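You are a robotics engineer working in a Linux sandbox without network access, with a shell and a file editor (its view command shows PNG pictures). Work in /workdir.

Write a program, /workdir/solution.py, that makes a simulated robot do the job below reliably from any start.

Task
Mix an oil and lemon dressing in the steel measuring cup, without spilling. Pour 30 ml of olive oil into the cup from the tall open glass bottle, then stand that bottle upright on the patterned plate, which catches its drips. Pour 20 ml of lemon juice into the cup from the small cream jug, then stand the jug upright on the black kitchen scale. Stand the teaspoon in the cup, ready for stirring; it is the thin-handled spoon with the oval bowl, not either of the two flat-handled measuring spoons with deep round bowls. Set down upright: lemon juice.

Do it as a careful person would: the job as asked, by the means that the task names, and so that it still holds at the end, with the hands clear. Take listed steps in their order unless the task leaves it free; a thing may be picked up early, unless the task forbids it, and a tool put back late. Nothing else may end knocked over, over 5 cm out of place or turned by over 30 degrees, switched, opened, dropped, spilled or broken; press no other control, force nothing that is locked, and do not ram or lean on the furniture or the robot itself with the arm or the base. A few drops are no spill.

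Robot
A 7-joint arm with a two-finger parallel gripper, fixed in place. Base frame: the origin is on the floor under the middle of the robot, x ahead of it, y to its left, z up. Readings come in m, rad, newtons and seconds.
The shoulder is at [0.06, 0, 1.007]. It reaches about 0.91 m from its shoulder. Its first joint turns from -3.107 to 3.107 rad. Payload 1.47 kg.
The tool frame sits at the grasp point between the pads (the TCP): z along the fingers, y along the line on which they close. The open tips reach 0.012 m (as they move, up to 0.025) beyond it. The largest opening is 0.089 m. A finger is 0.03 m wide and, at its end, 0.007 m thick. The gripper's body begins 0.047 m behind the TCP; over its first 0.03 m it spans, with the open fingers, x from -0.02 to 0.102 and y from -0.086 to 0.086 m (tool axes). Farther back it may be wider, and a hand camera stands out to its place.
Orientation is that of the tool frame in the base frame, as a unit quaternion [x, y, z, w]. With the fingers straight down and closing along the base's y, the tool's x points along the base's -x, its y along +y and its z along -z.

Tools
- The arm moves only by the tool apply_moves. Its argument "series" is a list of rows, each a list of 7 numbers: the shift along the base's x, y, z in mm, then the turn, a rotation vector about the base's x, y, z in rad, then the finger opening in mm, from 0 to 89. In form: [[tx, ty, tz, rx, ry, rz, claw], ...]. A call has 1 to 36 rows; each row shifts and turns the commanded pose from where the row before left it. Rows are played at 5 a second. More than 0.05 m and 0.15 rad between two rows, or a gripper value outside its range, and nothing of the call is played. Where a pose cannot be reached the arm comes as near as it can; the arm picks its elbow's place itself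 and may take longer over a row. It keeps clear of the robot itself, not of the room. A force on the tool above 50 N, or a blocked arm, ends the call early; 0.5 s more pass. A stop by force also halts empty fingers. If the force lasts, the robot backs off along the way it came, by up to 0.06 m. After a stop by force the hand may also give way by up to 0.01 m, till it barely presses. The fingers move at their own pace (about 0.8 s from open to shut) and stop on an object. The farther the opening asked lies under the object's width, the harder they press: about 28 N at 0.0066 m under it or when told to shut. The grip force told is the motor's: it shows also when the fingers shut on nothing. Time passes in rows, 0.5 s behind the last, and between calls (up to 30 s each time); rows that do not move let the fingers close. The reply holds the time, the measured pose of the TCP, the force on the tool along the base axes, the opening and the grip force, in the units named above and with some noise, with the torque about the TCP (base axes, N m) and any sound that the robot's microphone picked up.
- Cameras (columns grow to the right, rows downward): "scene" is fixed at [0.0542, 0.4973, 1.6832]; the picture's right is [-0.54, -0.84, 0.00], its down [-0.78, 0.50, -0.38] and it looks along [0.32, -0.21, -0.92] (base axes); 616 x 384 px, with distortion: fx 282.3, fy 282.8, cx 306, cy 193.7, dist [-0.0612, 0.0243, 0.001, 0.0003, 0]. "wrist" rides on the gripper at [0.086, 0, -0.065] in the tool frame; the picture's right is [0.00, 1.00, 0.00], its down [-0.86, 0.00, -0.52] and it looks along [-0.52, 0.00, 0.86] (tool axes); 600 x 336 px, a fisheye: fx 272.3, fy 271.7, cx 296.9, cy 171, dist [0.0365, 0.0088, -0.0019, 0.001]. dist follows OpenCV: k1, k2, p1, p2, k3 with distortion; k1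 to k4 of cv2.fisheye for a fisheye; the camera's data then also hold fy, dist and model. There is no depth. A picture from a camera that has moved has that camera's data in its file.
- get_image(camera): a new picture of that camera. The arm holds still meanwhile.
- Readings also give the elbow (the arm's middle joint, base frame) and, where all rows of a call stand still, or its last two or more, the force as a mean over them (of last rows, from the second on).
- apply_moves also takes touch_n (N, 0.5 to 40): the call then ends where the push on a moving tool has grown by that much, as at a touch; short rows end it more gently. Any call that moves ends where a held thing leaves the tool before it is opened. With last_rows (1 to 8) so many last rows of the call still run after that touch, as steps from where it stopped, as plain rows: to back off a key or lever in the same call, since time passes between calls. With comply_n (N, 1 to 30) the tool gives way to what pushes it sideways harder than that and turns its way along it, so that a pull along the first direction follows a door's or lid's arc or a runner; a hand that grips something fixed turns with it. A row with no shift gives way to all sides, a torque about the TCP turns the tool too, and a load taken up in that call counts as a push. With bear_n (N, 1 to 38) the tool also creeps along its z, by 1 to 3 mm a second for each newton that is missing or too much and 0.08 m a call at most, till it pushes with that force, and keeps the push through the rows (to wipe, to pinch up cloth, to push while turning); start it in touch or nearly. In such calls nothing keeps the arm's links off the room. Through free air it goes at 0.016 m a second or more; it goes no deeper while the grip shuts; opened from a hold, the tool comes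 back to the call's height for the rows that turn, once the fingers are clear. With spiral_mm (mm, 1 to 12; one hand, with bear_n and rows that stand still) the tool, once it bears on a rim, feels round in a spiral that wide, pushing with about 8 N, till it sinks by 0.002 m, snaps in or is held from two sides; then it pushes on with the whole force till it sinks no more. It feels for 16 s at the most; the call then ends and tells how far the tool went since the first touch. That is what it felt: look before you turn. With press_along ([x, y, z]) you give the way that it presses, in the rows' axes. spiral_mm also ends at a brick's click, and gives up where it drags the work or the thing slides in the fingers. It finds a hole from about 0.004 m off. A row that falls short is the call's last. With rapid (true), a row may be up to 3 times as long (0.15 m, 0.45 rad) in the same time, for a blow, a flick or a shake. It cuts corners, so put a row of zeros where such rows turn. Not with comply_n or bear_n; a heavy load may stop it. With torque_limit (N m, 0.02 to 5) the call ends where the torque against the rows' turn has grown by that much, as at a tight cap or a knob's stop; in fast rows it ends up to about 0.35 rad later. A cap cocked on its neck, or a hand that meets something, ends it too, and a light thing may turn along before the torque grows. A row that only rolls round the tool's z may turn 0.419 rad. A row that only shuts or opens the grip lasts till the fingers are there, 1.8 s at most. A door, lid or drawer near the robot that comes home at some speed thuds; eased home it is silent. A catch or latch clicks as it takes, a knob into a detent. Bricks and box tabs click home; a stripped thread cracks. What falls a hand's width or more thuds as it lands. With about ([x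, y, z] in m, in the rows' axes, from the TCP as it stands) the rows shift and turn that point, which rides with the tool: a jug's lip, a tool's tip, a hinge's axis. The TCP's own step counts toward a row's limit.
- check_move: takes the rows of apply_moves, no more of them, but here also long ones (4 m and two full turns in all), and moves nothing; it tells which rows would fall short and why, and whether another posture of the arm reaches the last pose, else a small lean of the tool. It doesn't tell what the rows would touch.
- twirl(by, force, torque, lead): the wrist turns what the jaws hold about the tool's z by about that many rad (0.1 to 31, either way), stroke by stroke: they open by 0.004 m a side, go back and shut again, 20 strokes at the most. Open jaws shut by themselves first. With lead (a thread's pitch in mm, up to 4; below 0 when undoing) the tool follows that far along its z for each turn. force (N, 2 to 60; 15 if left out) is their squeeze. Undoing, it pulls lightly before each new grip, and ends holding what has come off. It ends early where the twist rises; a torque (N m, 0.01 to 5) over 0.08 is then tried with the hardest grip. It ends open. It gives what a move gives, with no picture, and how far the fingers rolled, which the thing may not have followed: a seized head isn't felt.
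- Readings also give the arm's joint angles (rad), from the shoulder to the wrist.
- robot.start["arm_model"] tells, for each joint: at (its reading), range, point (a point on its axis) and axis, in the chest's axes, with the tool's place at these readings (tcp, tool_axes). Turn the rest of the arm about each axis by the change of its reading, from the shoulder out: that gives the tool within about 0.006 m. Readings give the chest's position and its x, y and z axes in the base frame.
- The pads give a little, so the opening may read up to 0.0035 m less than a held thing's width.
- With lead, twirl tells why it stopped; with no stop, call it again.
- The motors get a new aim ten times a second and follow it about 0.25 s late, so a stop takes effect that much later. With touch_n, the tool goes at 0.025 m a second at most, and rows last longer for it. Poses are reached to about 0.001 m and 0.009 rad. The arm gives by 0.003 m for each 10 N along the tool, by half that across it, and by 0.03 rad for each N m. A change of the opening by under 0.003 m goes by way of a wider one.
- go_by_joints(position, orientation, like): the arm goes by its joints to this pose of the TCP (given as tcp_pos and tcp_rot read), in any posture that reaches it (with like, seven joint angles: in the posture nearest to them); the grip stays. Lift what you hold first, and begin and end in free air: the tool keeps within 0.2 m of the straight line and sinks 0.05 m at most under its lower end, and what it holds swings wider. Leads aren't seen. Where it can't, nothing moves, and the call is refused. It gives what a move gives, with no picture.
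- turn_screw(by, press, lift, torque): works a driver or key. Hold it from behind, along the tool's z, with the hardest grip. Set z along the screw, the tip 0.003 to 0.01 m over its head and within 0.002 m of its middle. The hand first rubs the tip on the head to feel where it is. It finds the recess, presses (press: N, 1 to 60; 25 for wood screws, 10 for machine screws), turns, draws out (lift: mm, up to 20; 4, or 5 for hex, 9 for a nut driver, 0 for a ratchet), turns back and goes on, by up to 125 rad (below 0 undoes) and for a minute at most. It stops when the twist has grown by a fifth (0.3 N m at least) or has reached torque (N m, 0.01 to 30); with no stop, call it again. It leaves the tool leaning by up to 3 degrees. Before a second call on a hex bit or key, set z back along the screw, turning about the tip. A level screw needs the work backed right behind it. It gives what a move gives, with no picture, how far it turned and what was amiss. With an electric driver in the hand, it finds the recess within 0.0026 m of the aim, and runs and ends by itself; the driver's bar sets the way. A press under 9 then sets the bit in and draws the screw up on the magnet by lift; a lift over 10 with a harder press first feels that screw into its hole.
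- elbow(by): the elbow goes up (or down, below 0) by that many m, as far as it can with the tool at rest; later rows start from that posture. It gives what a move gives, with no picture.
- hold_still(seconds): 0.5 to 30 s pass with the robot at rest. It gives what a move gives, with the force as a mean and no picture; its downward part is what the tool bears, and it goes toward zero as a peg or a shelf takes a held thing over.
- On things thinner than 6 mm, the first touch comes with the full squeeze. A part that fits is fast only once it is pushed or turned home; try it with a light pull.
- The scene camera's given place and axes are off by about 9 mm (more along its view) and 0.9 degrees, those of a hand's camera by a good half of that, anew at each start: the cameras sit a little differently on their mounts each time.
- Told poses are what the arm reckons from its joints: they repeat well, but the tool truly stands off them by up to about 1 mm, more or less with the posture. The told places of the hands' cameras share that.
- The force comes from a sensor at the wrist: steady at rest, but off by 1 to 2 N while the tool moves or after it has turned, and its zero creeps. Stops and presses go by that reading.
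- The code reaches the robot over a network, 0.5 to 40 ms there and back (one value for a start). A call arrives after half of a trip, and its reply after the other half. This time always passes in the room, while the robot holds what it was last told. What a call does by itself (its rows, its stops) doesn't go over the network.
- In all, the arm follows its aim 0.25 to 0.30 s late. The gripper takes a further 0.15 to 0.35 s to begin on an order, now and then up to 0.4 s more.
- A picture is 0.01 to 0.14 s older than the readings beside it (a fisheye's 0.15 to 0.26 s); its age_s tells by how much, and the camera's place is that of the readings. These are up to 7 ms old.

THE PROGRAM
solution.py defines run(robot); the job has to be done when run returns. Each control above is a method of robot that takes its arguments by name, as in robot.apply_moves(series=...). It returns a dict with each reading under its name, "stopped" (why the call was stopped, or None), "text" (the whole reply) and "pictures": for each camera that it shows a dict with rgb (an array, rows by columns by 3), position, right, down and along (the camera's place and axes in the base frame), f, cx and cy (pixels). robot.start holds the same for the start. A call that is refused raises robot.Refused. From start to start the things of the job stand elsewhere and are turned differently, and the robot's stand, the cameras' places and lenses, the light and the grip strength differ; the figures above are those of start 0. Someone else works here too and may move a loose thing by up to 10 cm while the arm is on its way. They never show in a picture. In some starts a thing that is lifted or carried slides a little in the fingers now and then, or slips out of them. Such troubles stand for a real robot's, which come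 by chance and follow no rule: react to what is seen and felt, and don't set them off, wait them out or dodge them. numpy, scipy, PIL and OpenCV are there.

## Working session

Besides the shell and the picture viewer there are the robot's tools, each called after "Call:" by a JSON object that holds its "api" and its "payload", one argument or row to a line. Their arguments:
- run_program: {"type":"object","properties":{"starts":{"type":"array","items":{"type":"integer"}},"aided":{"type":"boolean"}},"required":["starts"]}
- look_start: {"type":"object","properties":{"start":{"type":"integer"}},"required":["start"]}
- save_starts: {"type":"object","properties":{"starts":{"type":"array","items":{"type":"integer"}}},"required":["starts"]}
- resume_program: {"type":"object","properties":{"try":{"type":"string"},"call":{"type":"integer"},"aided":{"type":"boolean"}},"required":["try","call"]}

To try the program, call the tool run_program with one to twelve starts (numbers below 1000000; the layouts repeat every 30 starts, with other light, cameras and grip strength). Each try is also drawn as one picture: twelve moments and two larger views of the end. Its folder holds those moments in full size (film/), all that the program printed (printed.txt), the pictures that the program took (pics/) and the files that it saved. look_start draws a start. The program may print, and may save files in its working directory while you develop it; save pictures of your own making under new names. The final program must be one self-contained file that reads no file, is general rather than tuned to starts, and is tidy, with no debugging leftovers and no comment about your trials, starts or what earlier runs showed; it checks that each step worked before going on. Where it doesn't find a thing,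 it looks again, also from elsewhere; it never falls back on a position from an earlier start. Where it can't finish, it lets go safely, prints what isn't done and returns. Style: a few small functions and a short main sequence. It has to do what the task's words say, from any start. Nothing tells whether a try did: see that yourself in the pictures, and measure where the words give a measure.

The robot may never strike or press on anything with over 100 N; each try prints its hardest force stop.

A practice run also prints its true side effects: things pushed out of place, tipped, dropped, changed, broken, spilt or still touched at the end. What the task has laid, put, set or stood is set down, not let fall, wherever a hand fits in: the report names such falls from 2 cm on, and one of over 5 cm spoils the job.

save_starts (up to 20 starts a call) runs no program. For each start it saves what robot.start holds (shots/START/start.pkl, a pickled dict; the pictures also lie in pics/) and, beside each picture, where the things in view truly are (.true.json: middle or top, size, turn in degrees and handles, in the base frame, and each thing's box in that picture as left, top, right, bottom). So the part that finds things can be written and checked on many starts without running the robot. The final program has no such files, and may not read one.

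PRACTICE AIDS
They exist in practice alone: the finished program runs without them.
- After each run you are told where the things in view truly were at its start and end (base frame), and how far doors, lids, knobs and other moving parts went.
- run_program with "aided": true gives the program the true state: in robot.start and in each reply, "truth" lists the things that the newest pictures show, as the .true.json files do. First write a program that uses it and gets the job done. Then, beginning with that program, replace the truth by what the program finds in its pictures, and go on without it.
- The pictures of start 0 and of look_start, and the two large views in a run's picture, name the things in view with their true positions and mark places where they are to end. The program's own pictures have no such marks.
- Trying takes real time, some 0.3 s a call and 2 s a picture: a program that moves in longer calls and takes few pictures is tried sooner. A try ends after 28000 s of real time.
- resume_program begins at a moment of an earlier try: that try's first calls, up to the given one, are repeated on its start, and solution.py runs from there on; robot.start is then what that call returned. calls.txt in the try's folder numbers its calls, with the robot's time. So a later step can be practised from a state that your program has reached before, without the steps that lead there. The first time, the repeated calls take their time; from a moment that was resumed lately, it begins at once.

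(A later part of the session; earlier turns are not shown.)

Call:
{"api": "run_program", "payload": {
  "starts": [1,2,3,4,5,7,9,10,13,15,22,27],
  "aided": true
}}

```text
start 1: the program ran to its end; ended at 525 s after 252 calls; force stops 0; side effects: none; picture: runs/015_start1/film.png
truly, at the start (base frame, m): olive oil bottle middle [0.326, -0.327, 1.034], turned -133.0 degrees; steel measuring cup middle [0.327, -0.178, 0.932], turned 1.0 degrees; salad plate middle [0.549, 0.263, 0.911], turned 4.0 degrees; lemon juice jug middle [0.306, 0.062, 0.95], turned 167.0 degrees; kitchen scale pan top [0.751, 0.0, 0.918], turned -90.0 degrees; teaspoon middle [0.557, -0.203, 0.907], turned 17.0 degrees; big measuring spoon middle [0.438, -0.048, 0.909], turned -90.0 degrees
truly, at the end (base frame, m): olive oil bottle middle [0.548, 0.264, 1.039], turned -58.0 degrees; steel measuring cup middle [0.327, -0.178, 0.932], turned 1.0 degrees; salad plate middle [0.549, 0.263, 0.911], turned 4.0 degrees; lemon juice jug middle [0.735, -0.018, 0.968], turned -105.0 degrees; kitchen scale pan top [0.751, 0.0, 0.918], turned -90.0 degrees; teaspoon middle [0.326, -0.199, 0.953], turned 48.0 degrees; big measuring spoon middle [0.438, -0.048, 0.909], turned -90.0 degrees; radish sprout middle [0.548, -0.431, 0.914], turned -152.0 degrees; small measuring spoon middle [0.498, -0.047, 0.906], turned -90.0 degrees; lettuce leaf middle [0.518, -0.48, 0.918], turned -82.0 degrees; grey bowl middle [0.548, -0.47, 0.946], turned -90.0 degrees; pak choi leaf middle [0.58, -0.449, 0.911], turned 141.0 degrees; pak choi leaf middle [0.537, -0.504, 0.911], turned -13.0 degrees; cress sprig middle [0.579, -0.495, 0.917], turned 57.0 degrees; kitchen scale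 tare button middle [0.647, -0.055, 0.919], slid to -0.0 (shut 0.0, open 0.002); salt dish middle [0.73, -0.24, 0.923], turned -90.0 degrees
truly, parts that move: kitchen scale tare button slides from 0 (shut) to 2 (open) mm: -0 at the start, -0 to -0 on the way, -0 at the end; top drawer slides from 0 (shut) to 475 (open) mm: 0 at the start, 0 to 0 on the way, 0 at the end; second drawer slides from 0 (shut) to 475 (open) mm: 0 at the start, 0 to 0 on the way, 0 at the end
Poured about 29 ml of oil and 21 ml of lemon juice.

start 2: the program ran to its end; ended at 529 s after 243 calls; force stops 0; side effects: none; picture: runs/015_start2/film.png
truly, at the start (base frame, m): olive oil bottle middle [0.319, -0.366, 1.034], turned 166.0 degrees; steel measuring cup middle [0.376, -0.084, 0.932], turned -4.0 degrees; salad plate middle [0.665, 0.361, 0.911], turned -100.0 degrees; lemon juice jug middle [0.339, 0.281, 0.95], turned 76.0 degrees; kitchen scale pan top [0.826, 0.1, 0.918], turned -90.0 degrees; teaspoon middle [0.698, -0.15, 0.907], turned -87.0 degrees
truly, at the end (base frame, m): olive oil bottle middle [0.672, 0.359, 1.039], turned -24.0 degrees; steel measuring cup middle [0.376, -0.084, 0.932], turned -4.0 degrees; salad plate middle [0.665, 0.361, 0.911], turned -100.0 degrees; lemon juice jug middle [0.829, 0.086, 0.968], turned -28.0 degrees; kitchen scale pan top [0.826, 0.1, 0.918], turned -90.0 degrees; teaspoon middle [0.397, -0.06, 0.953], turned -97.0 degrees; big measuring spoon middle [0.513, 0.052, 0.909], turned -90.0 degrees; small measuring spoon middle [0.573, 0.053, 0.906], turned -90.0 degrees; kitchen scale tare button middle [0.722, 0.045, 0.919], slid to -0.0 (shut 0.0, open 0.002)
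truly, parts that move: kitchen scale tare button slides from 0 (shut) to 2 (open) mm: -0 at the start, -0 to -0 on the way, -0 at the end; right left wall cupboard door turns from 0 (shut) to 108 (open) degrees: 0 at the start, 0 to 0 on the way, 0 at the end; left left wall cupboard door turns from 0 (shut) to 108 (open) degrees: 0 at the start, 0 to 0 on the way, 0 at the end
Poured about 31 ml of oil and 21 ml of lemon juice.

start 3: the program ran to its end; ended at 784 s after 368 calls; force stops 0; side effects: lemon jug tipped; spilled 37 ml or g; something was spilt; picture: runs/015_start3/film.png
truly, at the start (base frame, m): olive oil bottle middle [0.304, 0.106, 1.034], turned -38.0 degrees; steel measuring cup middle [0.194, 0.309, 0.932], turned 33.0 degrees; salad plate middle [0.265, 0.654, 0.911], turned -45.0 degrees; lemon juice jug middle [0.015, 0.591, 0.95], turned -92.0 degrees; kitchen scale pan top [0.582, 0.66, 0.918], turned -45.0 degrees; teaspoon middle [0.525, 0.26, 0.907], turned -19.0 degrees; big measuring spoon middle [0.394, 0.405, 0.909], turned -45.0 degrees
truly, at the end (base frame, m): olive oil bottle middle [0.265, 0.655, 1.039], turned -80.0 degrees; steel measuring cup middle [0.194, 0.309, 0.932], turned 33.0 degrees; salad plate middle [0.265, 0.654, 0.911], turned -45.0 degrees; lemon juice jug middle [0.66, 0.568, 0.931], turned 7.0 degrees; kitchen scale pan top [0.582, 0.66, 0.918], turned -45.0 degrees; teaspoon middle [0.525, 0.26, 0.907], turned -19.0 degrees; kitchen scale tare button middle [0.547, 0.548, 0.919], slid to -0.0 (shut 0.0, open 0.002); small measuring spoon middle [0.436, 0.448, 0.906], turned -45.0 degrees; big measuring spoon middle [0.394, 0.405, 0.909], turned -45.0 degrees; kitchen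 scale middle [0.569, 0.647, 0.909], turned -45.0 degrees; salt dish middle [0.721, 0.382, 0.923], turned -45.0 degrees; radish sprout middle [0.743, 0.212, 0.914], turned -107.0 degrees; pak choi leaf middle [0.779, 0.222, 0.911], turned -174.0 degrees; salt shaker middle [0.887, 0.513, 0.944], turned -45.0 degrees; grey bowl middle [0.771, 0.184, 0.946], turned -45.0 degrees; lid middle [0.509, 0.863, 0.959], turned -40.0 degrees
truly, parts that move: kitchen scale tare button slides from 0 (shut) to 2 (open) mm: -0 at the start, -0 to -0 on the way, -0 at the end; top drawer slides from 0 (shut) to 475 (open) mm: 0 at the start, 0 to 0 on the way, 0 at the end; second drawer slides from 0 (shut) to 475 (open) mm: 0 at the start, 0 to 0 on the way, 0 at the end
Trouble: the jug is not to be seen where it was.
Trouble: the jug is not to be seen where it was.
Trouble: the jug is not to be seen where it was.
Trouble: the arm has no clear way.
Trouble: the jug is not where it seemed to be.
Trouble: the jug is not where it seemed to be.
Poured about 32 ml of oil and 20 ml of lemon juice.
Not done: stand the jug on the scale; stand the teaspoon in the cup.

start 4: the program ran to its end; ended at 601 s after 290 calls; force stops 0; side effects: none; picture: runs/015_start4/film.png
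truly, at the start (base frame, m): olive oil bottle middle [0.506, 0.137, 1.034], turned 134.0 degrees; steel measuring cup middle [0.348, 0.193, 0.932], turned -44.0 degrees; salad plate middle [0.327, 0.65, 0.911], turned -132.0 degrees; lemon juice jug middle [0.168, 0.389, 0.95], turned -46.0 degrees; kitchen scale pan top [0.575, 0.576, 0.918], turned -45.0 degrees; teaspoon middle [0.626, 0.338, 0.907], turned -92.0 degrees
truly, at the end (base frame, m): olive oil bottle middle [0.324, 0.652, 1.039], turned 171.0 degrees; steel measuring cup middle [0.348, 0.193, 0.932], turned -44.0 degrees; salad plate middle [0.327, 0.65, 0.911], turned -132.0 degrees; lemon juice jug middle [0.549, 0.565, 0.968], turned -173.0 degrees; kitchen scale pan top [0.575, 0.576, 0.918], turned -45.0 degrees; teaspoon middle [0.341, 0.201, 0.953], turned -50.0 degrees; big measuring spoon middle [0.388, 0.321, 0.909], turned -45.0 degrees; small measuring spoon middle [0.43, 0.363, 0.906], turned -45.0 degrees; kitchen scale tare button middle [0.541, 0.463, 0.919], slid to -0.0 (shut 0.0, open 0.002)
truly, parts that move: kitchen scale tare button slides from 0 (shut) to 2 (open) mm: -0 at the start, -0 to -0 on the way, -0 at the end; top drawer slides from 0 (shut) to 475 (open) mm: 0 at the start, 0 to 0 on the way, 0 at the end
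Trouble: the fingers did not close on the spoon.
Poured about 30 ml of oil and 21 ml of lemon juice.

start 5: the program ran to its end; ended at 470 s after 233 calls; force stops 0; side effects: none; picture: runs/015_start5/film.png
truly, at the start (base frame, m): olive oil bottle middle [0.496, 0.112, 1.034], turned -66.0 degrees; steel measuring cup middle [0.296, 0.294, 0.932], turned -93.0 degrees; salad plate middle [0.277, 0.566, 0.911], turned -45.0 degrees; lemon juice jug middle [0.065, 0.379, 0.95], turned -45.0 degrees; kitchen scale pan top [0.597, 0.644, 0.918], turned -45.0 degrees; teaspoon middle [0.628, 0.448, 0.907], turned -139.0 degrees; big measuring spoon middle [0.41, 0.389, 0.909], turned -45.0 degrees; small measuring spoon middle [0.452, 0.432, 0.906], turned -45.0 degrees
truly, at the end (base frame, m): olive oil bottle middle [0.278, 0.567, 1.039], turned -33.0 degrees; steel measuring cup middle [0.296, 0.294, 0.932], turned -93.0 degrees; salad plate middle [0.277, 0.566, 0.911], turned -45.0 degrees; lemon juice jug middle [0.573, 0.642, 0.968], turned 172.0 degrees; kitchen scale pan top [0.597, 0.644, 0.918], turned -45.0 degrees; teaspoon middle [0.275, 0.295, 0.953], turned -41.0 degrees; big measuring spoon middle [0.41, 0.389, 0.909], turned -45.0 degrees; small measuring spoon middle [0.452, 0.432, 0.906], turned -45.0 degrees; kitchen scale tare button middle [0.563, 0.532, 0.919], slid to -0.0 (shut 0.0, open 0.002)
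truly, parts that move: kitchen scale tare button slides from 0 (shut) to 2 (open) mm: -0 at the start, -0 to -0 on the way, -0 at the end; top drawer slides from 0 (shut) to 475 (open) mm: 0 at the start, 0 to 0 on the way, 0 at the end
Poured about 30 ml of oil and 20 ml of lemon juice.

start 7: the program ran to its end; ended at 587 s after 269 calls; force stops 0; side effects: none; picture: runs/015_start7/film.png
truly, at the start (base frame, m): olive oil bottle middle [0.037, -0.602, 1.034], turned -39.0 degrees; steel measuring cup middle [0.114, -0.371, 0.932], turned -41.0 degrees; salad plate middle [0.576, -0.343, 0.911], turned -135.0 degrees; lemon juice jug middle [0.418, -0.137, 0.95], turned -150.0 degrees; kitchen scale pan top [0.582, -0.66, 0.918], turned -135.0 degrees; teaspoon middle [0.204, -0.647, 0.907], turned -169.0 degrees; big measuring spoon middle [0.327, -0.472, 0.909], turned -135.0 degrees
truly, at the end (base frame, m): olive oil bottle middle [0.574, -0.654, 1.052], turned -46.0 degrees; steel measuring cup middle [0.114, -0.371, 0.932], turned -41.0 degrees; salad plate middle [0.576, -0.343, 0.911], turned -135.0 degrees; lemon juice jug middle [0.418, -0.137, 0.95], turned -150.0 degrees; teaspoon middle [0.204, -0.647, 0.907], turned -169.0 degrees; top drawer middle [0.489, -0.206, 0.779], slid to 0.0 (shut 0.0, open 0.475)
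truly, parts that move: kitchen scale tare button slides from 0 (shut) to 2 (open) mm: -0 at the start, -0 to -0 on the way, -0 at the end; top drawer slides from 0 (shut) to 475 (open) mm: 0 at the start, 0 to 0 on the way, 0 at the end
Trouble: the bottle does not stand.
Trouble: the arm has no clear way.
Trouble: the bottle is not to be seen where it was.
Trouble: the bottle is not where it seemed to be.
Trouble: the arm would not move: it found no way there; nothing moved.
Trouble: the bottle is not to be seen where it was.
Poured about 29 ml of oil and 0 ml of lemon juice.
Not done: stand the bottle on the plate; pour the lemon juice; stand the jug on the scale; stand the teaspoon in the cup.

start 9: the program ran to its end; ended at 696 s after 310 calls; force stops 0; side effects: lemon jug tipped; spilled 8 ml or g; lemon jug was dropped, not set down; something was spilt; picture: runs/015_start9/film.png
truly, at the start (base frame, m): olive oil bottle middle [0.525, -0.014, 1.034], turned -168.0 degrees; steel measuring cup middle [0.361, 0.13, 0.932], turned -101.0 degrees; salad plate middle [0.234, 0.62, 0.911], turned -52.0 degrees; lemon juice jug middle [0.07, 0.425, 0.95], turned -6.0 degrees; kitchen scale pan top [0.578, 0.663, 0.918], turned -45.0 degrees; teaspoon middle [0.519, 0.228, 0.907], turned 127.0 degrees
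truly, at the end (base frame, m): olive oil bottle middle [0.24, 0.616, 1.039], turned -110.0 degrees; steel measuring cup middle [0.361, 0.13, 0.932], turned -101.0 degrees; salad plate middle [0.234, 0.62, 0.911], turned -52.0 degrees; lemon juice jug middle [0.38, 0.514, 0.93], turned 11.0 degrees; kitchen scale pan top [0.578, 0.663, 0.918], turned -45.0 degrees; teaspoon middle [0.519, 0.228, 0.907], turned 127.0 degrees
truly, parts that move: kitchen scale tare button slides from 0 (shut) to 2 (open) mm: -0 at the start, -0 to -0 on the way, -0 at the end; top drawer slides from 0 (shut) to 475 (open) mm: 0 at the start, 0 to 0 on the way, 0 at the end; second drawer slides from 0 (shut) to 475 (open) mm: 0 at the start, 0 to 0 on the way, 0 at the end
Trouble: the jug did not stay where it was put.
Trouble: the arm has no clear way.
Trouble: the arm has no clear way.
Trouble: the arm has no clear way.
Trouble: the arm has no clear way.
Trouble: the arm has no clear way.
Poured about 32 ml of oil and 20 ml of lemon juice.
Not done: stand the jug on the scale; stand the teaspoon in the cup.

start 10: the program ran to its end; ended at 574 s after 277 calls; force stops 0; side effects: none; picture: runs/015_start10/film.png
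truly, at the start (base frame, m): olive oil bottle middle [0.382, -0.589, 1.034], turned 59.0 degrees; steel measuring cup middle [0.323, -0.278, 0.932], turned -155.0 degrees; salad plate middle [0.653, 0.147, 0.911], turned 7.0 degrees; lemon juice jug middle [0.455, 0.013, 0.95], turned 93.0 degrees; kitchen scale pan top [0.878, -0.148, 0.918], turned -90.0 degrees; teaspoon middle [0.696, -0.425, 0.907], turned 11.0 degrees; big measuring spoon middle [0.565, -0.196, 0.909], turned -90.0 degrees; small measuring spoon middle [0.625, -0.195, 0.906], turned -90.0 degrees
truly, at the end (base frame, m): olive oil bottle middle [0.655, 0.151, 1.039], turned 141.0 degrees; steel measuring cup middle [0.323, -0.278, 0.932], turned -155.0 degrees; salad plate middle [0.653, 0.147, 0.911], turned 7.0 degrees; lemon juice jug middle [0.865, -0.13, 0.968], turned 107.0 degrees; kitchen scale pan top [0.878, -0.148, 0.918], turned -90.0 degrees; teaspoon middle [0.291, -0.303, 0.953], turned 45.0 degrees; big measuring spoon middle [0.565, -0.196, 0.909], turned -90.0 degrees
truly, parts that move: kitchen scale tare button slides from 0 (shut) to 2 (open) mm: -0 at the start, -0 to -0 on the way, -0 at the end; top drawer slides from 0 (shut) to 475 (open) mm: 0 at the start, 0 to 0 on the way, 0 at the end; second drawer slides from 0 (shut) to 475 (open) mm: 0 at the start, 0 to 0 on the way, 0 at the end
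Poured about 30 ml of oil and 21 ml of lemon juice.

start 13: the program ran to its end; ended at 557 s after 273 calls; force stops 0; side effects: none; picture: runs/015_start13/film.png
truly, at the start (base frame, m): olive oil bottle middle [0.303, -0.439, 1.034], turned 31.0 degrees; steel measuring cup middle [0.401, -0.241, 0.932], turned 34.0 degrees; salad plate middle [0.736, 0.296, 0.911], turned 76.0 degrees; lemon juice jug middle [0.434, 0.395, 0.95], turned 72.0 degrees; kitchen scale pan top [0.878, 0.009, 0.918], turned -90.0 degrees; teaspoon middle [0.656, -0.214, 0.907], turned -97.0 degrees
truly, at the end (base frame, m): olive oil bottle middle [0.735, 0.294, 1.039], turned 106.0 degrees; steel measuring cup middle [0.401, -0.241, 0.932], turned 34.0 degrees; salad plate middle [0.736, 0.296, 0.911], turned 76.0 degrees; lemon juice jug middle [0.871, 0.027, 0.968], turned 73.0 degrees; teaspoon middle [0.429, -0.211, 0.953], turned -127.0 degrees; big measuring spoon middle [0.565, -0.039, 0.909], turned -90.0 degrees; small measuring spoon middle [0.625, -0.038, 0.906], turned -90.0 degrees; salt dish middle [0.78, -0.14, 0.923], turned -90.0 degrees; kitchen scale tare button middle [0.774, -0.046, 0.919], slid to -0.0 (shut 0.0, open 0.002); radish sprout middle [0.675, -0.422, 0.914], turned -152.0 degrees; lettuce leaf middle [0.645, -0.471, 0.918], turned -82.0 degrees; grey bowl middle [0.675, -0.461, 0.946], turned -90.0 degrees; pak choi leaf middle [0.708, -0.44, 0.911], turned 141.0 degrees; pak choi leaf middle [0.665, -0.495, 0.911], turned -13.0 degrees; cress sprig middle [0.706, -0.486, 0.917], turned 57.0 degrees; kitchen scale middle [0.86, 0.009, 0.909], turned -90.0 degrees
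truly, parts that move: kitchen scale tare button slides from 0 (shut) to 2 (open) mm: -0 at the start, -0 to -0 on the way, -0 at the end; top drawer slides from 0 (shut) to 475 (open) mm: 0 at the start, 0 to 0 on the way, 0 at the end
Poured about 29 ml of oil and 22 ml of lemon juice.

start 15: the program ran to its end; ended at 536 s after 252 calls; force stops 0; side effects: none; picture: runs/015_start15/film.png
truly, at the start (base frame, m): olive oil bottle middle [0.35, -0.22, 1.034], turned -174.0 degrees; steel measuring cup middle [0.488, -0.215, 0.932], turned -91.0 degrees; salad plate middle [0.705, 0.372, 0.911], turned -87.0 degrees; lemon juice jug middle [0.338, 0.3, 0.95], turned 39.0 degrees; kitchen scale pan top [0.878, 0.021, 0.918], turned -90.0 degrees; teaspoon middle [0.748, -0.25, 0.907], turned 2.0 degrees; big measuring spoon middle [0.565, -0.027, 0.909], turned -90.0 degrees; small measuring spoon middle [0.625, -0.026, 0.906], turned -90.0 degrees
truly, at the end (base frame, m): olive oil bottle middle [0.706, 0.374, 1.039], turned -136.0 degrees; steel measuring cup middle [0.488, -0.215, 0.932], turned -91.0 degrees; salad plate middle [0.705, 0.372, 0.911], turned -87.0 degrees; lemon juice jug middle [0.879, 0.005, 0.968], turned -60.0 degrees; kitchen scale pan top [0.878, 0.021, 0.918], turned -90.0 degrees; teaspoon middle [0.466, -0.245, 0.953], turned 37.0 degrees; radish sprout middle [0.675, -0.41, 0.914], turned -152.0 degrees; grey bowl middle [0.675, -0.449, 0.946], turned -90.0 degrees; lettuce leaf middle [0.645, -0.459, 0.918], turned -82.0 degrees; pak choi leaf middle [0.707, -0.428, 0.911], turned 141.0 degrees; pak choi leaf middle [0.664, -0.483, 0.911], turned -13.0 degrees; cress sprig middle [0.706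, -0.474, 0.917], turned 57.0 degrees; big measuring spoon middle [0.565, -0.027, 0.909], turned -90.0 degrees; small measuring spoon middle [0.625, -0.026, 0.906], turned -90.0 degrees; salt dish middle [0.78, -0.14, 0.923], turned -90.0 degrees; kitchen scale tare button middle [0.774, -0.034, 0.919], slid to -0.0 (shut 0.0, open 0.002)
truly, parts that move: kitchen scale tare button slides from 0 (shut) to 2 (open) mm: -0 at the start, -0 to -0 on the way, -0 at the end; top drawer slides from 0 (shut) to 475 (open) mm: 0 at the start, 0 to 0 on the way, 0 at the end; second drawer slides from 0 (shut) to 475 (open) mm: 0 at the start, 0 to 0 on the way, 0 at the end
Poured about 30 ml of oil and 28 ml of lemon juice.

start 22: the program ran to its end; ended at 689 s after 294 calls; force stops 0; side effects: lemon jug tipped; grey bowl is still touched; lemon jug is still touched; picture: runs/015_start22/film.png
truly, at the start (base frame, m): olive oil bottle middle [0.53, 0.127, 1.034], turned 104.0 degrees; steel measuring cup middle [0.297, 0.254, 0.932], turned -138.0 degrees; salad plate middle [0.252, 0.592, 0.911], turned 140.0 degrees; lemon juice jug middle [0.02, 0.504, 0.95], turned 149.0 degrees; kitchen scale pan top [0.571, 0.571, 0.918], turned -45.0 degrees; teaspoon middle [0.585, 0.373, 0.907], turned -127.0 degrees; big measuring spoon middle [0.383, 0.316, 0.909], turned -45.0 degrees; small measuring spoon middle [0.425, 0.358, 0.906], turned -45.0 degrees; kitchen scale tare button middle [0.536, 0.458, 0.919], slid to -0.0 (shut 0.0, open 0.002)
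truly, at the end (base frame, m): olive oil bottle middle [0.254, 0.591, 1.039], turned -94.0 degrees; steel measuring cup middle [0.297, 0.254, 0.932], turned -138.0 degrees; salad plate middle [0.252, 0.592, 0.911], turned 140.0 degrees; lemon juice jug middle [0.54, 0.195, 0.968], turned -139.0 degrees; kitchen scale pan top [0.571, 0.571, 0.918], turned -45.0 degrees; teaspoon middle [0.585, 0.373, 0.907], turned -127.0 degrees; small measuring spoon middle [0.425, 0.358, 0.906], turned -45.0 degrees; big measuring spoon middle [0.383, 0.316, 0.909], turned -45.0 degrees; kitchen scale tare button middle [0.536, 0.458, 0.919], slid to -0.0 (shut 0.0, open 0.002); grey bowl middle [0.774, 0.083, 0.946], turned -44.0 degrees; salt dish middle [0.757, 0.417, 0.923], turned -45.0 degrees; kitchen scale middle [0.558, 0.558, 0.909], turned -45.0 degrees; salt shaker middle [0.876, 0.424, 0.944], turned -45.0 degrees; lid middle [0.94, 0.233, 0.91], turned -45.0 degrees; pepper mill middle [0.94, 0.374, 0.99], turned -45.0 degrees
truly, parts that move: kitchen scale tare button slides from 0 (shut) to 2 (open) mm: -0 at the start, -0 to -0 on the way, -0 at the end; top drawer slides from 0 (shut) to 475 (open) mm: 0 at the start, 0 to 0 on the way, 0 at the end
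Trouble: the cup is not to be seen where it was.
Trouble: the arm has no clear way.
Trouble: the arm has no clear way.
Trouble: the arm has no clear way.
Trouble: the arm has no clear way.
Trouble: the arm has no clear way.
Trouble: the arm has no clear way.
Poured about 29 ml of oil and 23 ml of lemon juice.
Not done: stand the jug on the scale; stand the teaspoon in the cup.

start 27: the program ran to its end; ended at 759 s after 361 calls; force stops 0; side effects: none; picture: runs/015_start27/film.png
truly, at the start (base frame, m): olive oil bottle middle [0.431, -0.246, 1.034], turned 49.0 degrees; steel measuring cup middle [0.333, -0.105, 0.932], turned 6.0 degrees; salad plate middle [0.594, 0.224, 0.911], turned 7.0 degrees; lemon juice jug middle [0.311, 0.341, 0.95], turned 67.0 degrees; kitchen scale pan top [0.773, 0.0, 0.918], turned -90.0 degrees; teaspoon middle [0.693, -0.234, 0.907], turned -103.0 degrees; big measuring spoon middle [0.46, -0.048, 0.909], turned -90.0 degrees; small measuring spoon middle [0.52, -0.047, 0.906], turned -90.0 degrees; kitchen scale tare button middle [0.669, -0.055, 0.919], slid to -0.0 (shut 0.0, open 0.002)
truly, at the end (base frame, m): olive oil bottle middle [0.592, 0.225, 1.039], turned 97.0 degrees; steel measuring cup middle [0.333, -0.105, 0.932], turned 6.0 degrees; salad plate middle [0.594, 0.224, 0.911], turned 7.0 degrees; lemon juice jug middle [0.758, 0.015, 0.968], turned 115.0 degrees; kitchen scale pan top [0.773, 0.0, 0.918], turned -90.0 degrees; teaspoon middle [0.359, -0.072, 0.958], turned -111.0 degrees; big measuring spoon middle [0.46, -0.048, 0.909], turned -90.0 degrees; small measuring spoon middle [0.52, -0.047, 0.906], turned -90.0 degrees; kitchen scale tare button middle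 [0.669, -0.055, 0.919], slid to -0.0 (shut 0.0, open 0.002)
truly, parts that move: kitchen scale tare button slides from 0 (shut) to 2 (open) mm: -0 at the start, -0 to -0 on the way, -0 at the end; top drawer slides from 0 (shut) to 475 (open) mm: 0 at the start, 0 to 0 on the way, 0 at the end; second drawer slides from 0 (shut) to 475 (open) mm: 0 at the start, 0 to 0 on the way, 0 at the end
Trouble: the bottle has slid too far in the fingers.
Trouble: the bottle does not stand.
Trouble: the bottle does not stand.
Trouble: the bottle does not stand.
Trouble: the bottle does not stand.
Poured about 29 ml of oil and 25 ml of lemon juice.
```

```bash
cd /workdir && for s in 1 2; do echo "== $s"; cat runs/015_start$s/notes.txt; done
```

```text
== 1
  8    21 find survey/identify scale 0.78  err 4mm
  8    21 find survey/identify bowl 0.75  
  8    21 find survey/identify plate 0.61  err 3mm
  8    21 find survey/identify jug 0.56  err 3mm 0d
  8    21 find survey/identify cup 0.52  err 0mm 2d
  8    21 find survey/identify salt 0.58  err 4mm
  8    21 find survey/identify bottle 0.55  err 1mm
  8    21 find survey/identify spoon 0.70  err 3mm -0d
  9    55 find r/set_down/pick_up/confirm bottle 0.62  err 1mm
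 10    62 find ick_up/take/line_up/locate bottle 0.65  err 0mm
 11    69 find ick_up/take/line_up/locate bottle 0.64  err 1mm
 14    87 find pour/set_down/find_again scale 0.69  err 3mm
 15   101 stop ur/set_down/put/let_down/glide stopped in row 20: the force on the tool [-0.2  0.2 -3.9]
 17   108 find t_down/put/let_down/locate bottle 0.54  err 3mm
 18   111 find pour/set_down/confirm scale 0.67  err 1mm
 20   115 find pour/pour/pick_up/confirm bottle 0.55  err 2mm
 21   133 find ick_up/take/line_up/locate bottle 0.64  err 3mm
 22   140 find ick_up/take/line_up/locate bottle 0.68  err 2mm
 25   160 find pour/pour/find_again cup 0.34  err 2mm -4d
 26   176 tare bottle 3.10 y 0.00
 28   191 pour 84.41 1.65s  h 3.00 y 0.00 -> 1.5+-2.0 onset 84.40+-0.61 tau 8.9
 30   206 pour 85.63 1.70s  h 11.80 y 0.11 -> 18.7+-1.6 onset 83.77+-0.24 tau 8.4
 32   220 pour 85.63 1.85s  h 14.80 y 0.13 -> 27.2+-1.4 onset 83.91+-0.23 tau 8.4
 34   234 pour 85.22 0.80s  h 15.70 y 0.12 -> 29.2+-1.3 onset 83.93+-0.19 tau 8.4
 35   243 find t_down/set_down/find_again scale 0.84  err 2mm
 36   256 stop wn/set_down/put/let_down/glide stopped in row 19: the force on the tool [ 0.7 -0.4 -3.7]
 38   263 find t_down/put/let_down/locate bottle 0.65  err 4mm
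 39   266 find set_down/set_down/confirm scale 0.70  err 3mm
 41   271 find n/set_down/pick_up/confirm bottle 0.70  err 4mm
 42   286 find ick_up/take/line_up/locate bottle 0.49  err 3mm
 43   292 find ick_up/take/line_up/locate bottle 0.57  err 2mm
 46   312 find t_down/set_down/find_again plate 0.60  err 1mm
 47   327 stop wn/set_down/put/let_down/glide stopped in row 20: the force on the tool [-0.4  0.1 -4.4]
 49   334 find t_down/put/let_down/locate bottle 0.58  err 0mm
 50   338 find set_down/set_down/confirm plate 0.38  err 1mm
 51   341 find pour/pour/pick_up/confirm jug 0.59  err 1mm 1d
 52   348 find ick_up/take/line_up/locate jug 0.55  err 2mm 0d
 53   355 find ick_up/take/line_up/locate jug 0.51  err 2mm 0d
 55   364 hold jug 0.46 firm dz -1 [-0.2 -1.9  2.5] w 72.4
 56   370 find pour/pour/find_again cup 0.50  err 0mm -1d
 57   384 tare jug 15.90 y 0.12
 59   398 pour 68.46 1.25s  h 15.40 y 0.12 -> 0.2+-0.4 onset 69.41+-1.78 tau 0.9
 61   413 pour 73.00 1.25s  h 17.70 y 0.38 -> 9.8+-1.1 onset 68.56+-0.46 tau 0.9
 63   429 pour 76.77 1.55s  h 22.60 y 0.36 -> 20.7+-1.6 onset 68.17+-0.57 tau 0.9
 64   436 find t_down/set_down/find_again scale 0.86  err 4mm
 65   450 stop wn/set_down/put/let_down/glide stopped in row 19: the force on the tool [ 0.1 -0.2 -0.1]
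 67   456 find t_down/put/let_down/locate jug 0.70  err 0mm 1d
 68   461 find set_down/set_down/confirm scale 0.66  err 2mm
 70   466 find tand_spoon/pick_up/confirm spoon 0.72  err 1mm -0d
 71   476 find ick_up/take/line_up/locate spoon 0.61  err 4mm 1d
 72   483 find ick_up/take/line_up/locate spoon 0.66  err 3mm 1d
 72   490 stop stand_spoon/pick_up/take/glide stopped in row 10: the force on the tool [0.5 0.2 0.4]
 74   500 find stand_spoon/find_again cup 0.62  err 2mm 4d
 76   522 find stand_spoon/spoon_in_cup cup 0.66  err 1mm 2d
 76   522 spoon in cup 0.72
== 2
  8    20 find survey/identify scale 0.82  err 2mm
  8    20 find survey/identify bowl 0.74  
  8    20 find survey/identify plate 0.63  err 2mm
  8    20 find survey/identify jug 0.57  err 2mm -1d
  8    20 find survey/identify cup 0.61  err 2mm -1d
  8    20 find survey/identify salt 0.50  
  8    20 find survey/identify bottle 0.52  err 1mm
  8    20 find survey/identify spoon 0.55  err 1mm 2d
  9    53 find r/set_down/pick_up/confirm bottle 0.57  err 1mm
 10    61 find ick_up/take/line_up/locate bottle 0.58  err 1mm
 11    67 find ick_up/take/line_up/locate bottle 0.51  err 1mm
 14    84 find pour/set_down/find_again scale 0.76  err 2mm
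 15    98 stop ur/set_down/put/let_down/glide stopped in row 20: the force on the tool [ 0.3  0.  -4.3]
 17   105 find t_down/put/let_down/locate bottle 0.57  err 3mm
 18   109 find pour/set_down/confirm scale 0.69  err 1mm
 20   115 find pour/pour/pick_up/confirm bottle 0.55  err 2mm
 21   130 find ick_up/take/line_up/locate bottle 0.64  err 4mm
 22   136 find ick_up/take/line_up/locate bottle 0.62  err 2mm
 25   152 find pour/pour/find_again cup 0.49  err 2mm -2d
 26   168 tare bottle 3.40 y 0.00
 28   184 pour 84.35 1.80s  h 5.60 y 0.09 -> 4.2+-1.3 onset 83.81+-0.19 tau 9.0
 30   199 pour 85.52 1.50s  h 10.70 y 0.12 -> 16.1+-1.4 onset 83.79+-0.20 tau 8.6
 32   215 pour 86.02 1.40s  h 16.50 y 0.14 -> 30.7+-1.6 onset 83.77+-0.21 tau 7.7
 33   224 find t_down/set_down/find_again scale 0.65  err 3mm
 34   238 stop wn/set_down/put/let_down/glide stopped in row 20: the force on the tool [ 0.6  0.  -4.7]
 36   246 find t_down/put/let_down/locate bottle 0.51  err 2mm
 37   249 find set_down/set_down/confirm scale 0.63  err 1mm
 39   254 find n/set_down/pick_up/confirm bottle 0.53  err 4mm
 40   270 find ick_up/take/line_up/locate bottle 0.54  err 2mm
 41   276 find ick_up/take/line_up/locate bottle 0.63  err 3mm
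 44   292 hold bottle 0.56 firm dz -2 [ 0.3 -0.  -0. ] w 63.4
 44   292 find t_down/set_down/find_again plate 0.54  err 0mm
 45   308 stop wn/set_down/put/let_down/glide stopped in row 19: the force on the tool [ 0.3  0.2 -3.5]
 47   315 find t_down/put/let_down/locate bottle 0.52  err 3mm
 48   320 find set_down/set_down/confirm plate 0.47  err 2mm
 49   325 find pour/pour/pick_up/confirm jug 0.59  err 3mm -0d
 50   337 find ick_up/take/line_up/locate jug 0.70  err 2mm -1d
 51   345 find ick_up/take/line_up/locate jug 0.67  err 2mm -0d
 54   366 find pour/pour/find_again cup 0.41  err 1mm 1d
 55   382 tare jug 15.70 y 0.13
 57   397 pour 68.89 1.35s  h 15.70 y 0.36 -> 5.9+-1.3 onset 66.12+-0.63 tau 0.9
 59   413 pour 72.92 1.40s  h 20.50 y 0.36 -> 17.5+-1.7 onset 65.49+-0.70 tau 0.9
 61   426 hold jug 0.42 firm dz 0 [0. 0. 0.] w 72.4
 61   429 pour 73.48 2.45s  h 21.90 y 0.38 -> 21.0+-1.5 onset 64.71+-0.65 tau 1.0
 62   437 find t_down/set_down/find_again scale 0.65  err 4mm
 63   450 stop wn/set_down/put/let_down/glide stopped in row 20: the force on the tool [ 0.4 -0.6 -0.6]
 65   456 find t_down/put/let_down/locate jug 0.72  err 2mm 0d
 66   459 find set_down/set_down/confirm scale 0.71  err 1mm
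 68   465 find tand_spoon/pick_up/confirm spoon 0.65  err 2mm 1d
 69   478 find ick_up/take/line_up/locate spoon 0.69  err 2mm 1d
 70   485 find ick_up/take/line_up/locate spoon 0.62  err 2mm 0d
 70   492 stop stand_spoon/pick_up/take/glide stopped in row 10: the force on the tool [-0.4 -0.2  0.6]
 72   503 find stand_spoon/find_again cup 0.58  err 3mm 2d
 74   526 find stand_spoon/spoon_in_cup cup 0.69  err 1mm -1d
 74   526 spoon in cup 0.73
```

```bash
cd /workdir && for s in 3 7; do echo "== $s"; cat runs/015_start$s/notes.txt; done
```

```text
== 3
  8    20 find survey/identify scale 0.82  err 3mm
  8    20 find survey/identify bowl 0.68  
  8    20 find survey/identify plate 0.64  err 3mm
  8    20 find survey/identify jug 0.63  err 2mm 1d
  8    20 find survey/identify cup 0.62  err 1mm 1d
  8    20 find survey/identify salt 0.59  
  8    20 find survey/identify bottle 0.67  err 1mm
  8    20 find survey/identify spoon 0.65  err 1mm 1d
  9    56 find pour/pour/pick_up/confirm bottle 0.67  err 1mm
 10    64 find ick_up/take/line_up/locate bottle 0.59  err 2mm
 11    71 find ick_up/take/line_up/locate bottle 0.65  err 2mm
 13    82 hold bottle 0.72 firm dz -2 [-0.1 -0.   0. ] w 61.6
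 14    88 find pour/pour/find_again cup 0.60  err 1mm 0d
 15   102 tare bottle 5.50 y 0.00
 17   114 hold bottle 0.71 firm dz 3 [-1.2 -0.   0. ] w 61.2
 17   118 pour 84.17 1.75s slid h 4.90 y 0.00 -> 0.6+-1.4 onset 84.61+-0.83 tau 8.6
 19   130 hold bottle 0.70 firm dz 6 [-2.5  0.   0. ] w 61.2
 19   133 pour 85.09 2.15s slid h 10.40 y 0.10 -> 10.0+-1.4 onset 84.02+-0.27 tau 8.8
 21   149 pour 85.26 1.80s  h 14.40 y 0.09 -> 19.8+-1.4 onset 83.69+-0.27 tau 9.2
 23   165 pour 85.66 1.55s  h 17.40 y 0.09 -> 27.9+-1.5 onset 83.76+-0.25 tau 9.3
 24   166 hold bottle 0.62 firm dz 12 [-3.7 -0.  -0. ] w 61.2
 25   179 pour 84.92 0.50s  h 17.70 y 0.08 -> 28.4+-1.4 onset 84.12+-0.53 tau 9.1
 27   190 hold bottle 0.57 firm dz 16 [-4.6 -0.  -0. ] w 61.2
 27   194 pour 85.09 0.60s slid h 17.30 y 0.10 -> 28.0+-1.3 onset 84.75+-0.70 tau 8.9
 28   196 hold bottle 0.58 firm dz 19 [-7.3  0.  -0. ] w 61.2
 29   211 pour 85.57 2.45s  h 19.00 y 0.09 -> 31.6+-1.7 onset 84.33+-0.41 tau 9.1
 30   219 find t_down/set_down/find_again scale 0.77  err 4mm
 31   228 hold bottle 0.38 firm dz 20 [-10.4  -0.   -0. ] w 61.2
 31   235 stop wn/set_down/put/let_down/glide stopped in row 20: the force on the tool [ 0.6 -0.3 -3.6]
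 32   235 hold bottle 0.41 firm dz 20 [-10.4  -0.   -0. ] w 61.2
 33   242 find t_down/put/let_down/locate bottle 0.64  err 3mm
 34   245 find set_down/set_down/confirm scale 0.69  err 2mm
 36   249 find n/set_down/pick_up/confirm bottle 0.69  err 4mm
 37   255 find ick_up/take/line_up/locate bottle 0.58  err 4mm
 38   260 find ick_up/take/line_up/locate bottle 0.63  err 3mm
 41   275 find t_down/set_down/find_again plate 0.60  err 1mm
 42   290 stop wn/set_down/put/let_down/glide stopped in row 19: the force on the tool [ 0.   0.1 -3.1]
 44   296 find t_down/put/let_down/locate bottle 0.43  err 4mm
 45   300 find set_down/set_down/confirm plate 0.41  err 1mm
 46   305 find pour/pour/pick_up/confirm jug 0.55  err 1mm 1d
 47   320 find ick_up/take/line_up/locate jug 0.57  err 2mm -0d
 48   327 find ick_up/take/line_up/locate jug 0.47  err 2mm -0d
 51   343 find pour/pour/find_again cup 0.53  err 0mm 1d
 52   357 tare jug 17.80 y 0.14
 54   371 pour 68.91 1.35s  h 18.40 y 0.34 -> 7.0+-1.3 onset 65.65+-0.64 tau 0.9
 56   386 pour 73.10 1.00s  h 22.80 y 0.35 -> 18.2+-1.6 onset 65.17+-0.67 tau 0.9
 58   400 pour 73.52 0.35s  h 22.90 y 0.39 -> 19.7+-1.3 onset 65.10+-0.59 tau 0.9
 59   409 find t_down/set_down/find_again scale 0.78  err 3mm
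 60   416 hold jug 0.59 firm dz 3 [-1.8 -4.3  1. ] w 71.6
 60   422 stop wn/set_down/put/let_down/glide stopped in row 20: the force on the tool [-0.3  0.6 -0.3]
 62   429 find t_down/put/let_down/locate jug 0.26 NOT FOUND err 81mm -41d
 62   429 TROUBLE set_down/set_down/put/let_down/locate the jug is not to be seen where it was
 62   436 TRUTH moved jug [  7. -32. -18.]
 71   452 find survey/identify scale 0.65  err 3mm
 71   452 find survey/identify bowl 0.70  
 71   452 find survey/identify plate 0.52  err 2mm
 71   452 find survey/identify jug 0.23 NOT FOUND err 110mm -71d
 71   452 find survey/identify jug 0.28 NOT FOUND err 110mm -71d
 71   452 find survey/identify cup 0.62  err 2mm 1d
 71   452 find survey/identify salt 0.60  err 3mm
 71   452 find survey/identify bottle 0.34  err 2mm
 71   452 find survey/identify spoon 0.64  err 1mm 1d
 72   487 find n/set_down/pick_up/confirm jug 0.40  err 86mm 125d
 73   509 find ick_up/take/line_up/locate jug 0.23 NOT FOUND err 86mm 125d
 73   509 TROUBLE set_down/set_down/pick_up/take/line_up/locate the jug is not to be seen where it was
 82   534 find survey/identify scale 0.64  err 4mm
 82   534 find survey/identify bowl 0.69  
 82   534 find survey/identify plate 0.51  err 2mm
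 82   534 find survey/identify jug 0.23 NOT FOUND err 86mm 125d
 82   534 find survey/identify jug 0.29 NOT FOUND err 86mm 125d
 82   534 find survey/identify cup 0.65  err 1mm 1d
 82   534 find survey/identify salt 0.61  err 3mm
 82   534 find survey/identify bottle 0.32  err 2mm
 82   534 find survey/identify spoon 0.64  err 2mm 1d
 83   572 find n/set_down/pick_up/confirm jug 0.33  err 100mm 132d
 84   586 find ick_up/take/line_up/locate jug 0.19 NOT FOUND err 100mm 132d
 84   586 TROUBLE set_down/set_down/pick_up/take/line_up/locate the jug is not to be seen where it was
 93   609 find survey/identify scale 0.64  err 4mm
 93   609 find survey/identify bowl 0.71  
 93   609 find survey/identify plate 0.52  err 2mm
 93   609 find survey/identify jug 0.21 NOT FOUND err 100mm 132d
 93   609 find survey/identify jug 0.26 NOT FOUND err 100mm 132d
 93   609 find survey/identify cup 0.62  err 1mm -1d
 93   609 find survey/identify salt 0.61  err 3mm
 93   609 find survey/identify bottle 0.35  err 2mm
 93   609 find survey/identify spoon 0.68  err 1mm 2d
 94   644 find n/set_down/pick_up/confirm jug 0.32  err 23mm 124d
 95   654 find ick_up/take/line_up/locate jug 0.30  err 83mm -147d
 95   654 TROUBLE set_down/set_down/pick_up/take/line_up/plan
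 95   654 TROUBLE set_down/set_down/pick_up/turn_jug/take/plan
104   682 find survey/identify scale 0.65  err 4mm
104   682 find survey/identify bowl 0.74  
104   682 find survey/identify plate 0.51  err 2mm
104   682 find survey/identify jug 0.26 NOT FOUND err 83mm -147d
104   682 find survey/identify jug 0.29 NOT FOUND err 83mm -147d
104   682 find survey/identify cup 0.66  err 2mm -1d
104   682 find survey/identify salt 0.59  err 2mm
104   682 find survey/identify bottle 0.39  err 1mm
104   682 find survey/identify spoon 0.66  err 2mm 1d
105   718 find n/set_down/pick_up/confirm jug 0.30 NOT FOUND err 83mm -147d
106   721 find n/set_down/pick_up/confirm jug 0.28 NOT FOUND err 83mm -147d
106   721 TROUBLE set_down/set_down/pick_up/confirm the jug is not where it seemed to be
115   746 find survey/identify scale 0.64  err 3mm
115   746 find survey/identify bowl 0.70  
115   746 find survey/identify plate 0.51  err 1mm
115   746 find survey/identify jug 0.28 NOT FOUND err 83mm -147d
115   746 find survey/identify cup 0.62  err 1mm 2d
115   746 find survey/identify salt 0.59  err 3mm
115   746 find survey/identify bottle 0.33  err 1mm
115   746 find survey/identify spoon 0.64  err 2mm 2d
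116   779 find n/set_down/pick_up/confirm jug 0.23 NOT FOUND err 83mm -147d
117   782 find n/set_down/pick_up/confirm jug 0.26 NOT FOUND err 83mm -147d
117   782 TROUBLE set_down/set_down/pick_up/confirm the jug is not where it seemed to be
== 7
  8    20 find survey/identify scale 0.76  err 2mm
  8    20 find survey/identify bowl 0.48  
  8    20 find survey/identify plate 0.61  err 3mm
  8    20 find survey/identify jug 0.54  err 1mm 0d
  8    20 find survey/identify cup 0.54  err 3mm -0d
  8    20 find survey/identify salt 0.56  
  8    20 find survey/identify bottle 0.71  err 2mm
  8    20 find survey/identify spoon 0.46  err 4mm 2d
  9    56 find pour/pour/pick_up/confirm bottle 0.70  err 4mm
 10    75 find ick_up/take/line_up/locate bottle 0.54  err 2mm
 11    83 find ick_up/take/line_up/locate bottle 0.48  err 2mm
 14   100 find pour/pour/find_again cup 0.41  err 1mm 2d
 15   113 hold bottle 0.61 firm dz 0 [-0.6  0.   0. ] w 61.5
 15   116 tare bottle 3.50 y 0.00
 17   128 hold bottle 0.61 firm dz 3 [-1.4  0.  -0. ] w 61.2
 17   131 pour 84.10 2.05s slid h 3.50 y 0.00 -> 0.6+-1.4 onset 84.63+-0.91 tau 8.6
 19   146 pour 84.93 2.45s  h 9.00 y 0.12 -> 11.4+-1.4 onset 83.84+-0.23 tau 8.6
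 21   161 pour 85.59 1.85s  h 13.20 y 0.13 -> 21.8+-1.4 onset 83.88+-0.23 tau 8.8
 23   174 hold bottle 0.64 firm dz 7 [-2.3 -0.  -0. ] w 61.2
 23   177 pour 85.56 1.75s slid h 16.00 y 0.13 -> 29.1+-1.5 onset 83.88+-0.25 tau 9.1
 24   186 hold bottle 0.53 firm dz 11 [-2.9 -0.  -0. ] w 61.2
 24   186 find t_down/set_down/find_again scale 0.83  err 3mm
 25   193 hold bottle 0.61 firm dz 15 [-2.9  0.  -0. ] w 61.2
 25   199 stop wn/set_down/put/let_down/glide stopped in row 19: the force on the tool [ 0.2 -0.7 -3.2]
 27   207 find t_down/put/let_down/locate bottle 0.53  err 4mm
 28   211 find set_down/set_down/confirm scale 0.72  err 2mm
 30   216 find n/set_down/pick_up/confirm bottle 0.55  err 4mm
 31   222 find ick_up/take/line_up/locate bottle 0.56  err 3mm
 32   227 find ick_up/take/line_up/locate bottle 0.60  err 2mm
 34   237 hold bottle 0.57 firm dz 4 [1.2 0.  0. ] w 63.3
 35   243 find t_down/set_down/find_again plate 0.56  err 3mm
 36   255 stop wn/set_down/put/let_down/glide stopped in row 11: the force on the tool [ 0.1  0.  -7. ]
 37   255 hold bottle 0.53 firm dz 8 [-1.5 -0.  -0. ] w 62.7
 37   257 TROUBLE set_down/set_down/put/let_down the bottle does not stand
 38   269 stop let_go/put/let_down/glide stopped in row 20: the force on the tool [ 0.2 -0.1 -4.2]
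 40   277 find let_go/put/let_down/locate bottle 0.54  err 4mm
 49   298 find survey/identify scale 0.69  err 3mm
 49   298 find survey/identify bowl 0.43  
 49   298 find survey/identify plate 0.61  err 3mm
 49   298 find survey/identify jug 0.49  err 1mm 0d
 49   298 find survey/identify cup 0.57  err 3mm 0d
 49   298 find survey/identify salt 0.55  err 4mm
 49   298 find survey/identify bottle 0.18 NOT FOUND err 4mm
 49   298 find survey/identify bottle 0.45  err 735mm
 49   298 find survey/identify spoon 0.49  err 4mm 3d
 50   332 find n/set_down/pick_up/confirm bottle 0.31  err 824mm
 50   332 TROUBLE set_down/set_down/pick_up/take/plan
 59   358 find survey/identify scale 0.69  err 2mm
 59   358 find survey/identify bowl 0.42  
 59   358 find survey/identify plate 0.61  err 3mm
 59   358 find survey/identify jug 0.51  err 1mm 0d
 59   358 find survey/identify cup 0.60  err 2mm 1d
 59   358 find survey/identify salt 0.56  err 4mm
 59   358 find survey/identify bottle 0.51  err 730mm
 59   358 find survey/identify spoon 0.50  err 4mm 3d
 60   392 find n/set_down/pick_up/confirm bottle 0.37  err 631mm
 61   406 find ick_up/take/line_up/locate bottle 0.22 NOT FOUND err 631mm
 61   406 TROUBLE set_down/set_down/pick_up/take/line_up/locate the bottle is not to be seen where it was
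 70   430 find survey/identify scale 0.67  err 3mm
 70   430 find survey/identify bowl 0.43  
 70   430 find survey/identify plate 0.62  err 3mm
 70   430 find survey/identify jug 0.51  err 1mm 0d
 70   430 find survey/identify cup 0.58  err 1mm 2d
 70   430 find survey/identify salt 0.57  err 4mm
 70   430 find survey/identify bottle 0.23 NOT FOUND err 631mm
 70   430 find survey/identify bottle 0.50  err 732mm
 70   430 find survey/identify spoon 0.49  err 4mm 3d
 71   464 find n/set_down/pick_up/confirm bottle 0.26 NOT FOUND err 732mm
 72   466 find n/set_down/pick_up/confirm bottle 0.23 NOT FOUND err 732mm
 72   466 TROUBLE set_down/set_down/pick_up/confirm the bottle is not where it seemed to be
 81   487 find survey/identify scale 0.69  err 3mm
 81   487 find survey/identify bowl 0.43  
 81   487 find survey/identify plate 0.61  err 3mm
 81   487 find survey/identify jug 0.56  err 1mm 1d
 81   487 find survey/identify cup 0.58  err 3mm -1d
 81   487 find survey/identify salt 0.55  err 4mm
 81   487 find survey/identify bottle 0.30  err 658mm
 81   487 find survey/identify spoon 0.42  err 5mm 3d
 82   522 find n/set_down/pick_up/confirm bottle 0.21 NOT FOUND err 658mm
 82   522 TROUBLE set_down/set_down/pick_up/confirm/look_over/swing the arm would not move: it found no way there; nothing moved
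 91   542 find survey/identify scale 0.69  err 2mm
 91   542 find survey/identify bowl 0.43  
 91   542 find survey/identify plate 0.61  err 3mm
 91   542 find survey/identify jug 0.50  err 0mm -0d
 91   542 find survey/identify cup 0.57  err 2mm 0d
 91   542 find survey/identify salt 0.53  err 4mm
 91   542 find survey/identify bottle 0.24 NOT FOUND err 658mm
 91   542 find survey/identify spoon 0.49  err 4mm 3d
 92   576 find n/set_down/pick_up/confirm bottle 0.32  err 771mm
 93   585 find ick_up/take/line_up/locate bottle 0.24 NOT FOUND err 771mm
 93   585 TROUBLE set_down/set_down/pick_up/take/line_up/locate the bottle is not to be seen where it was
```

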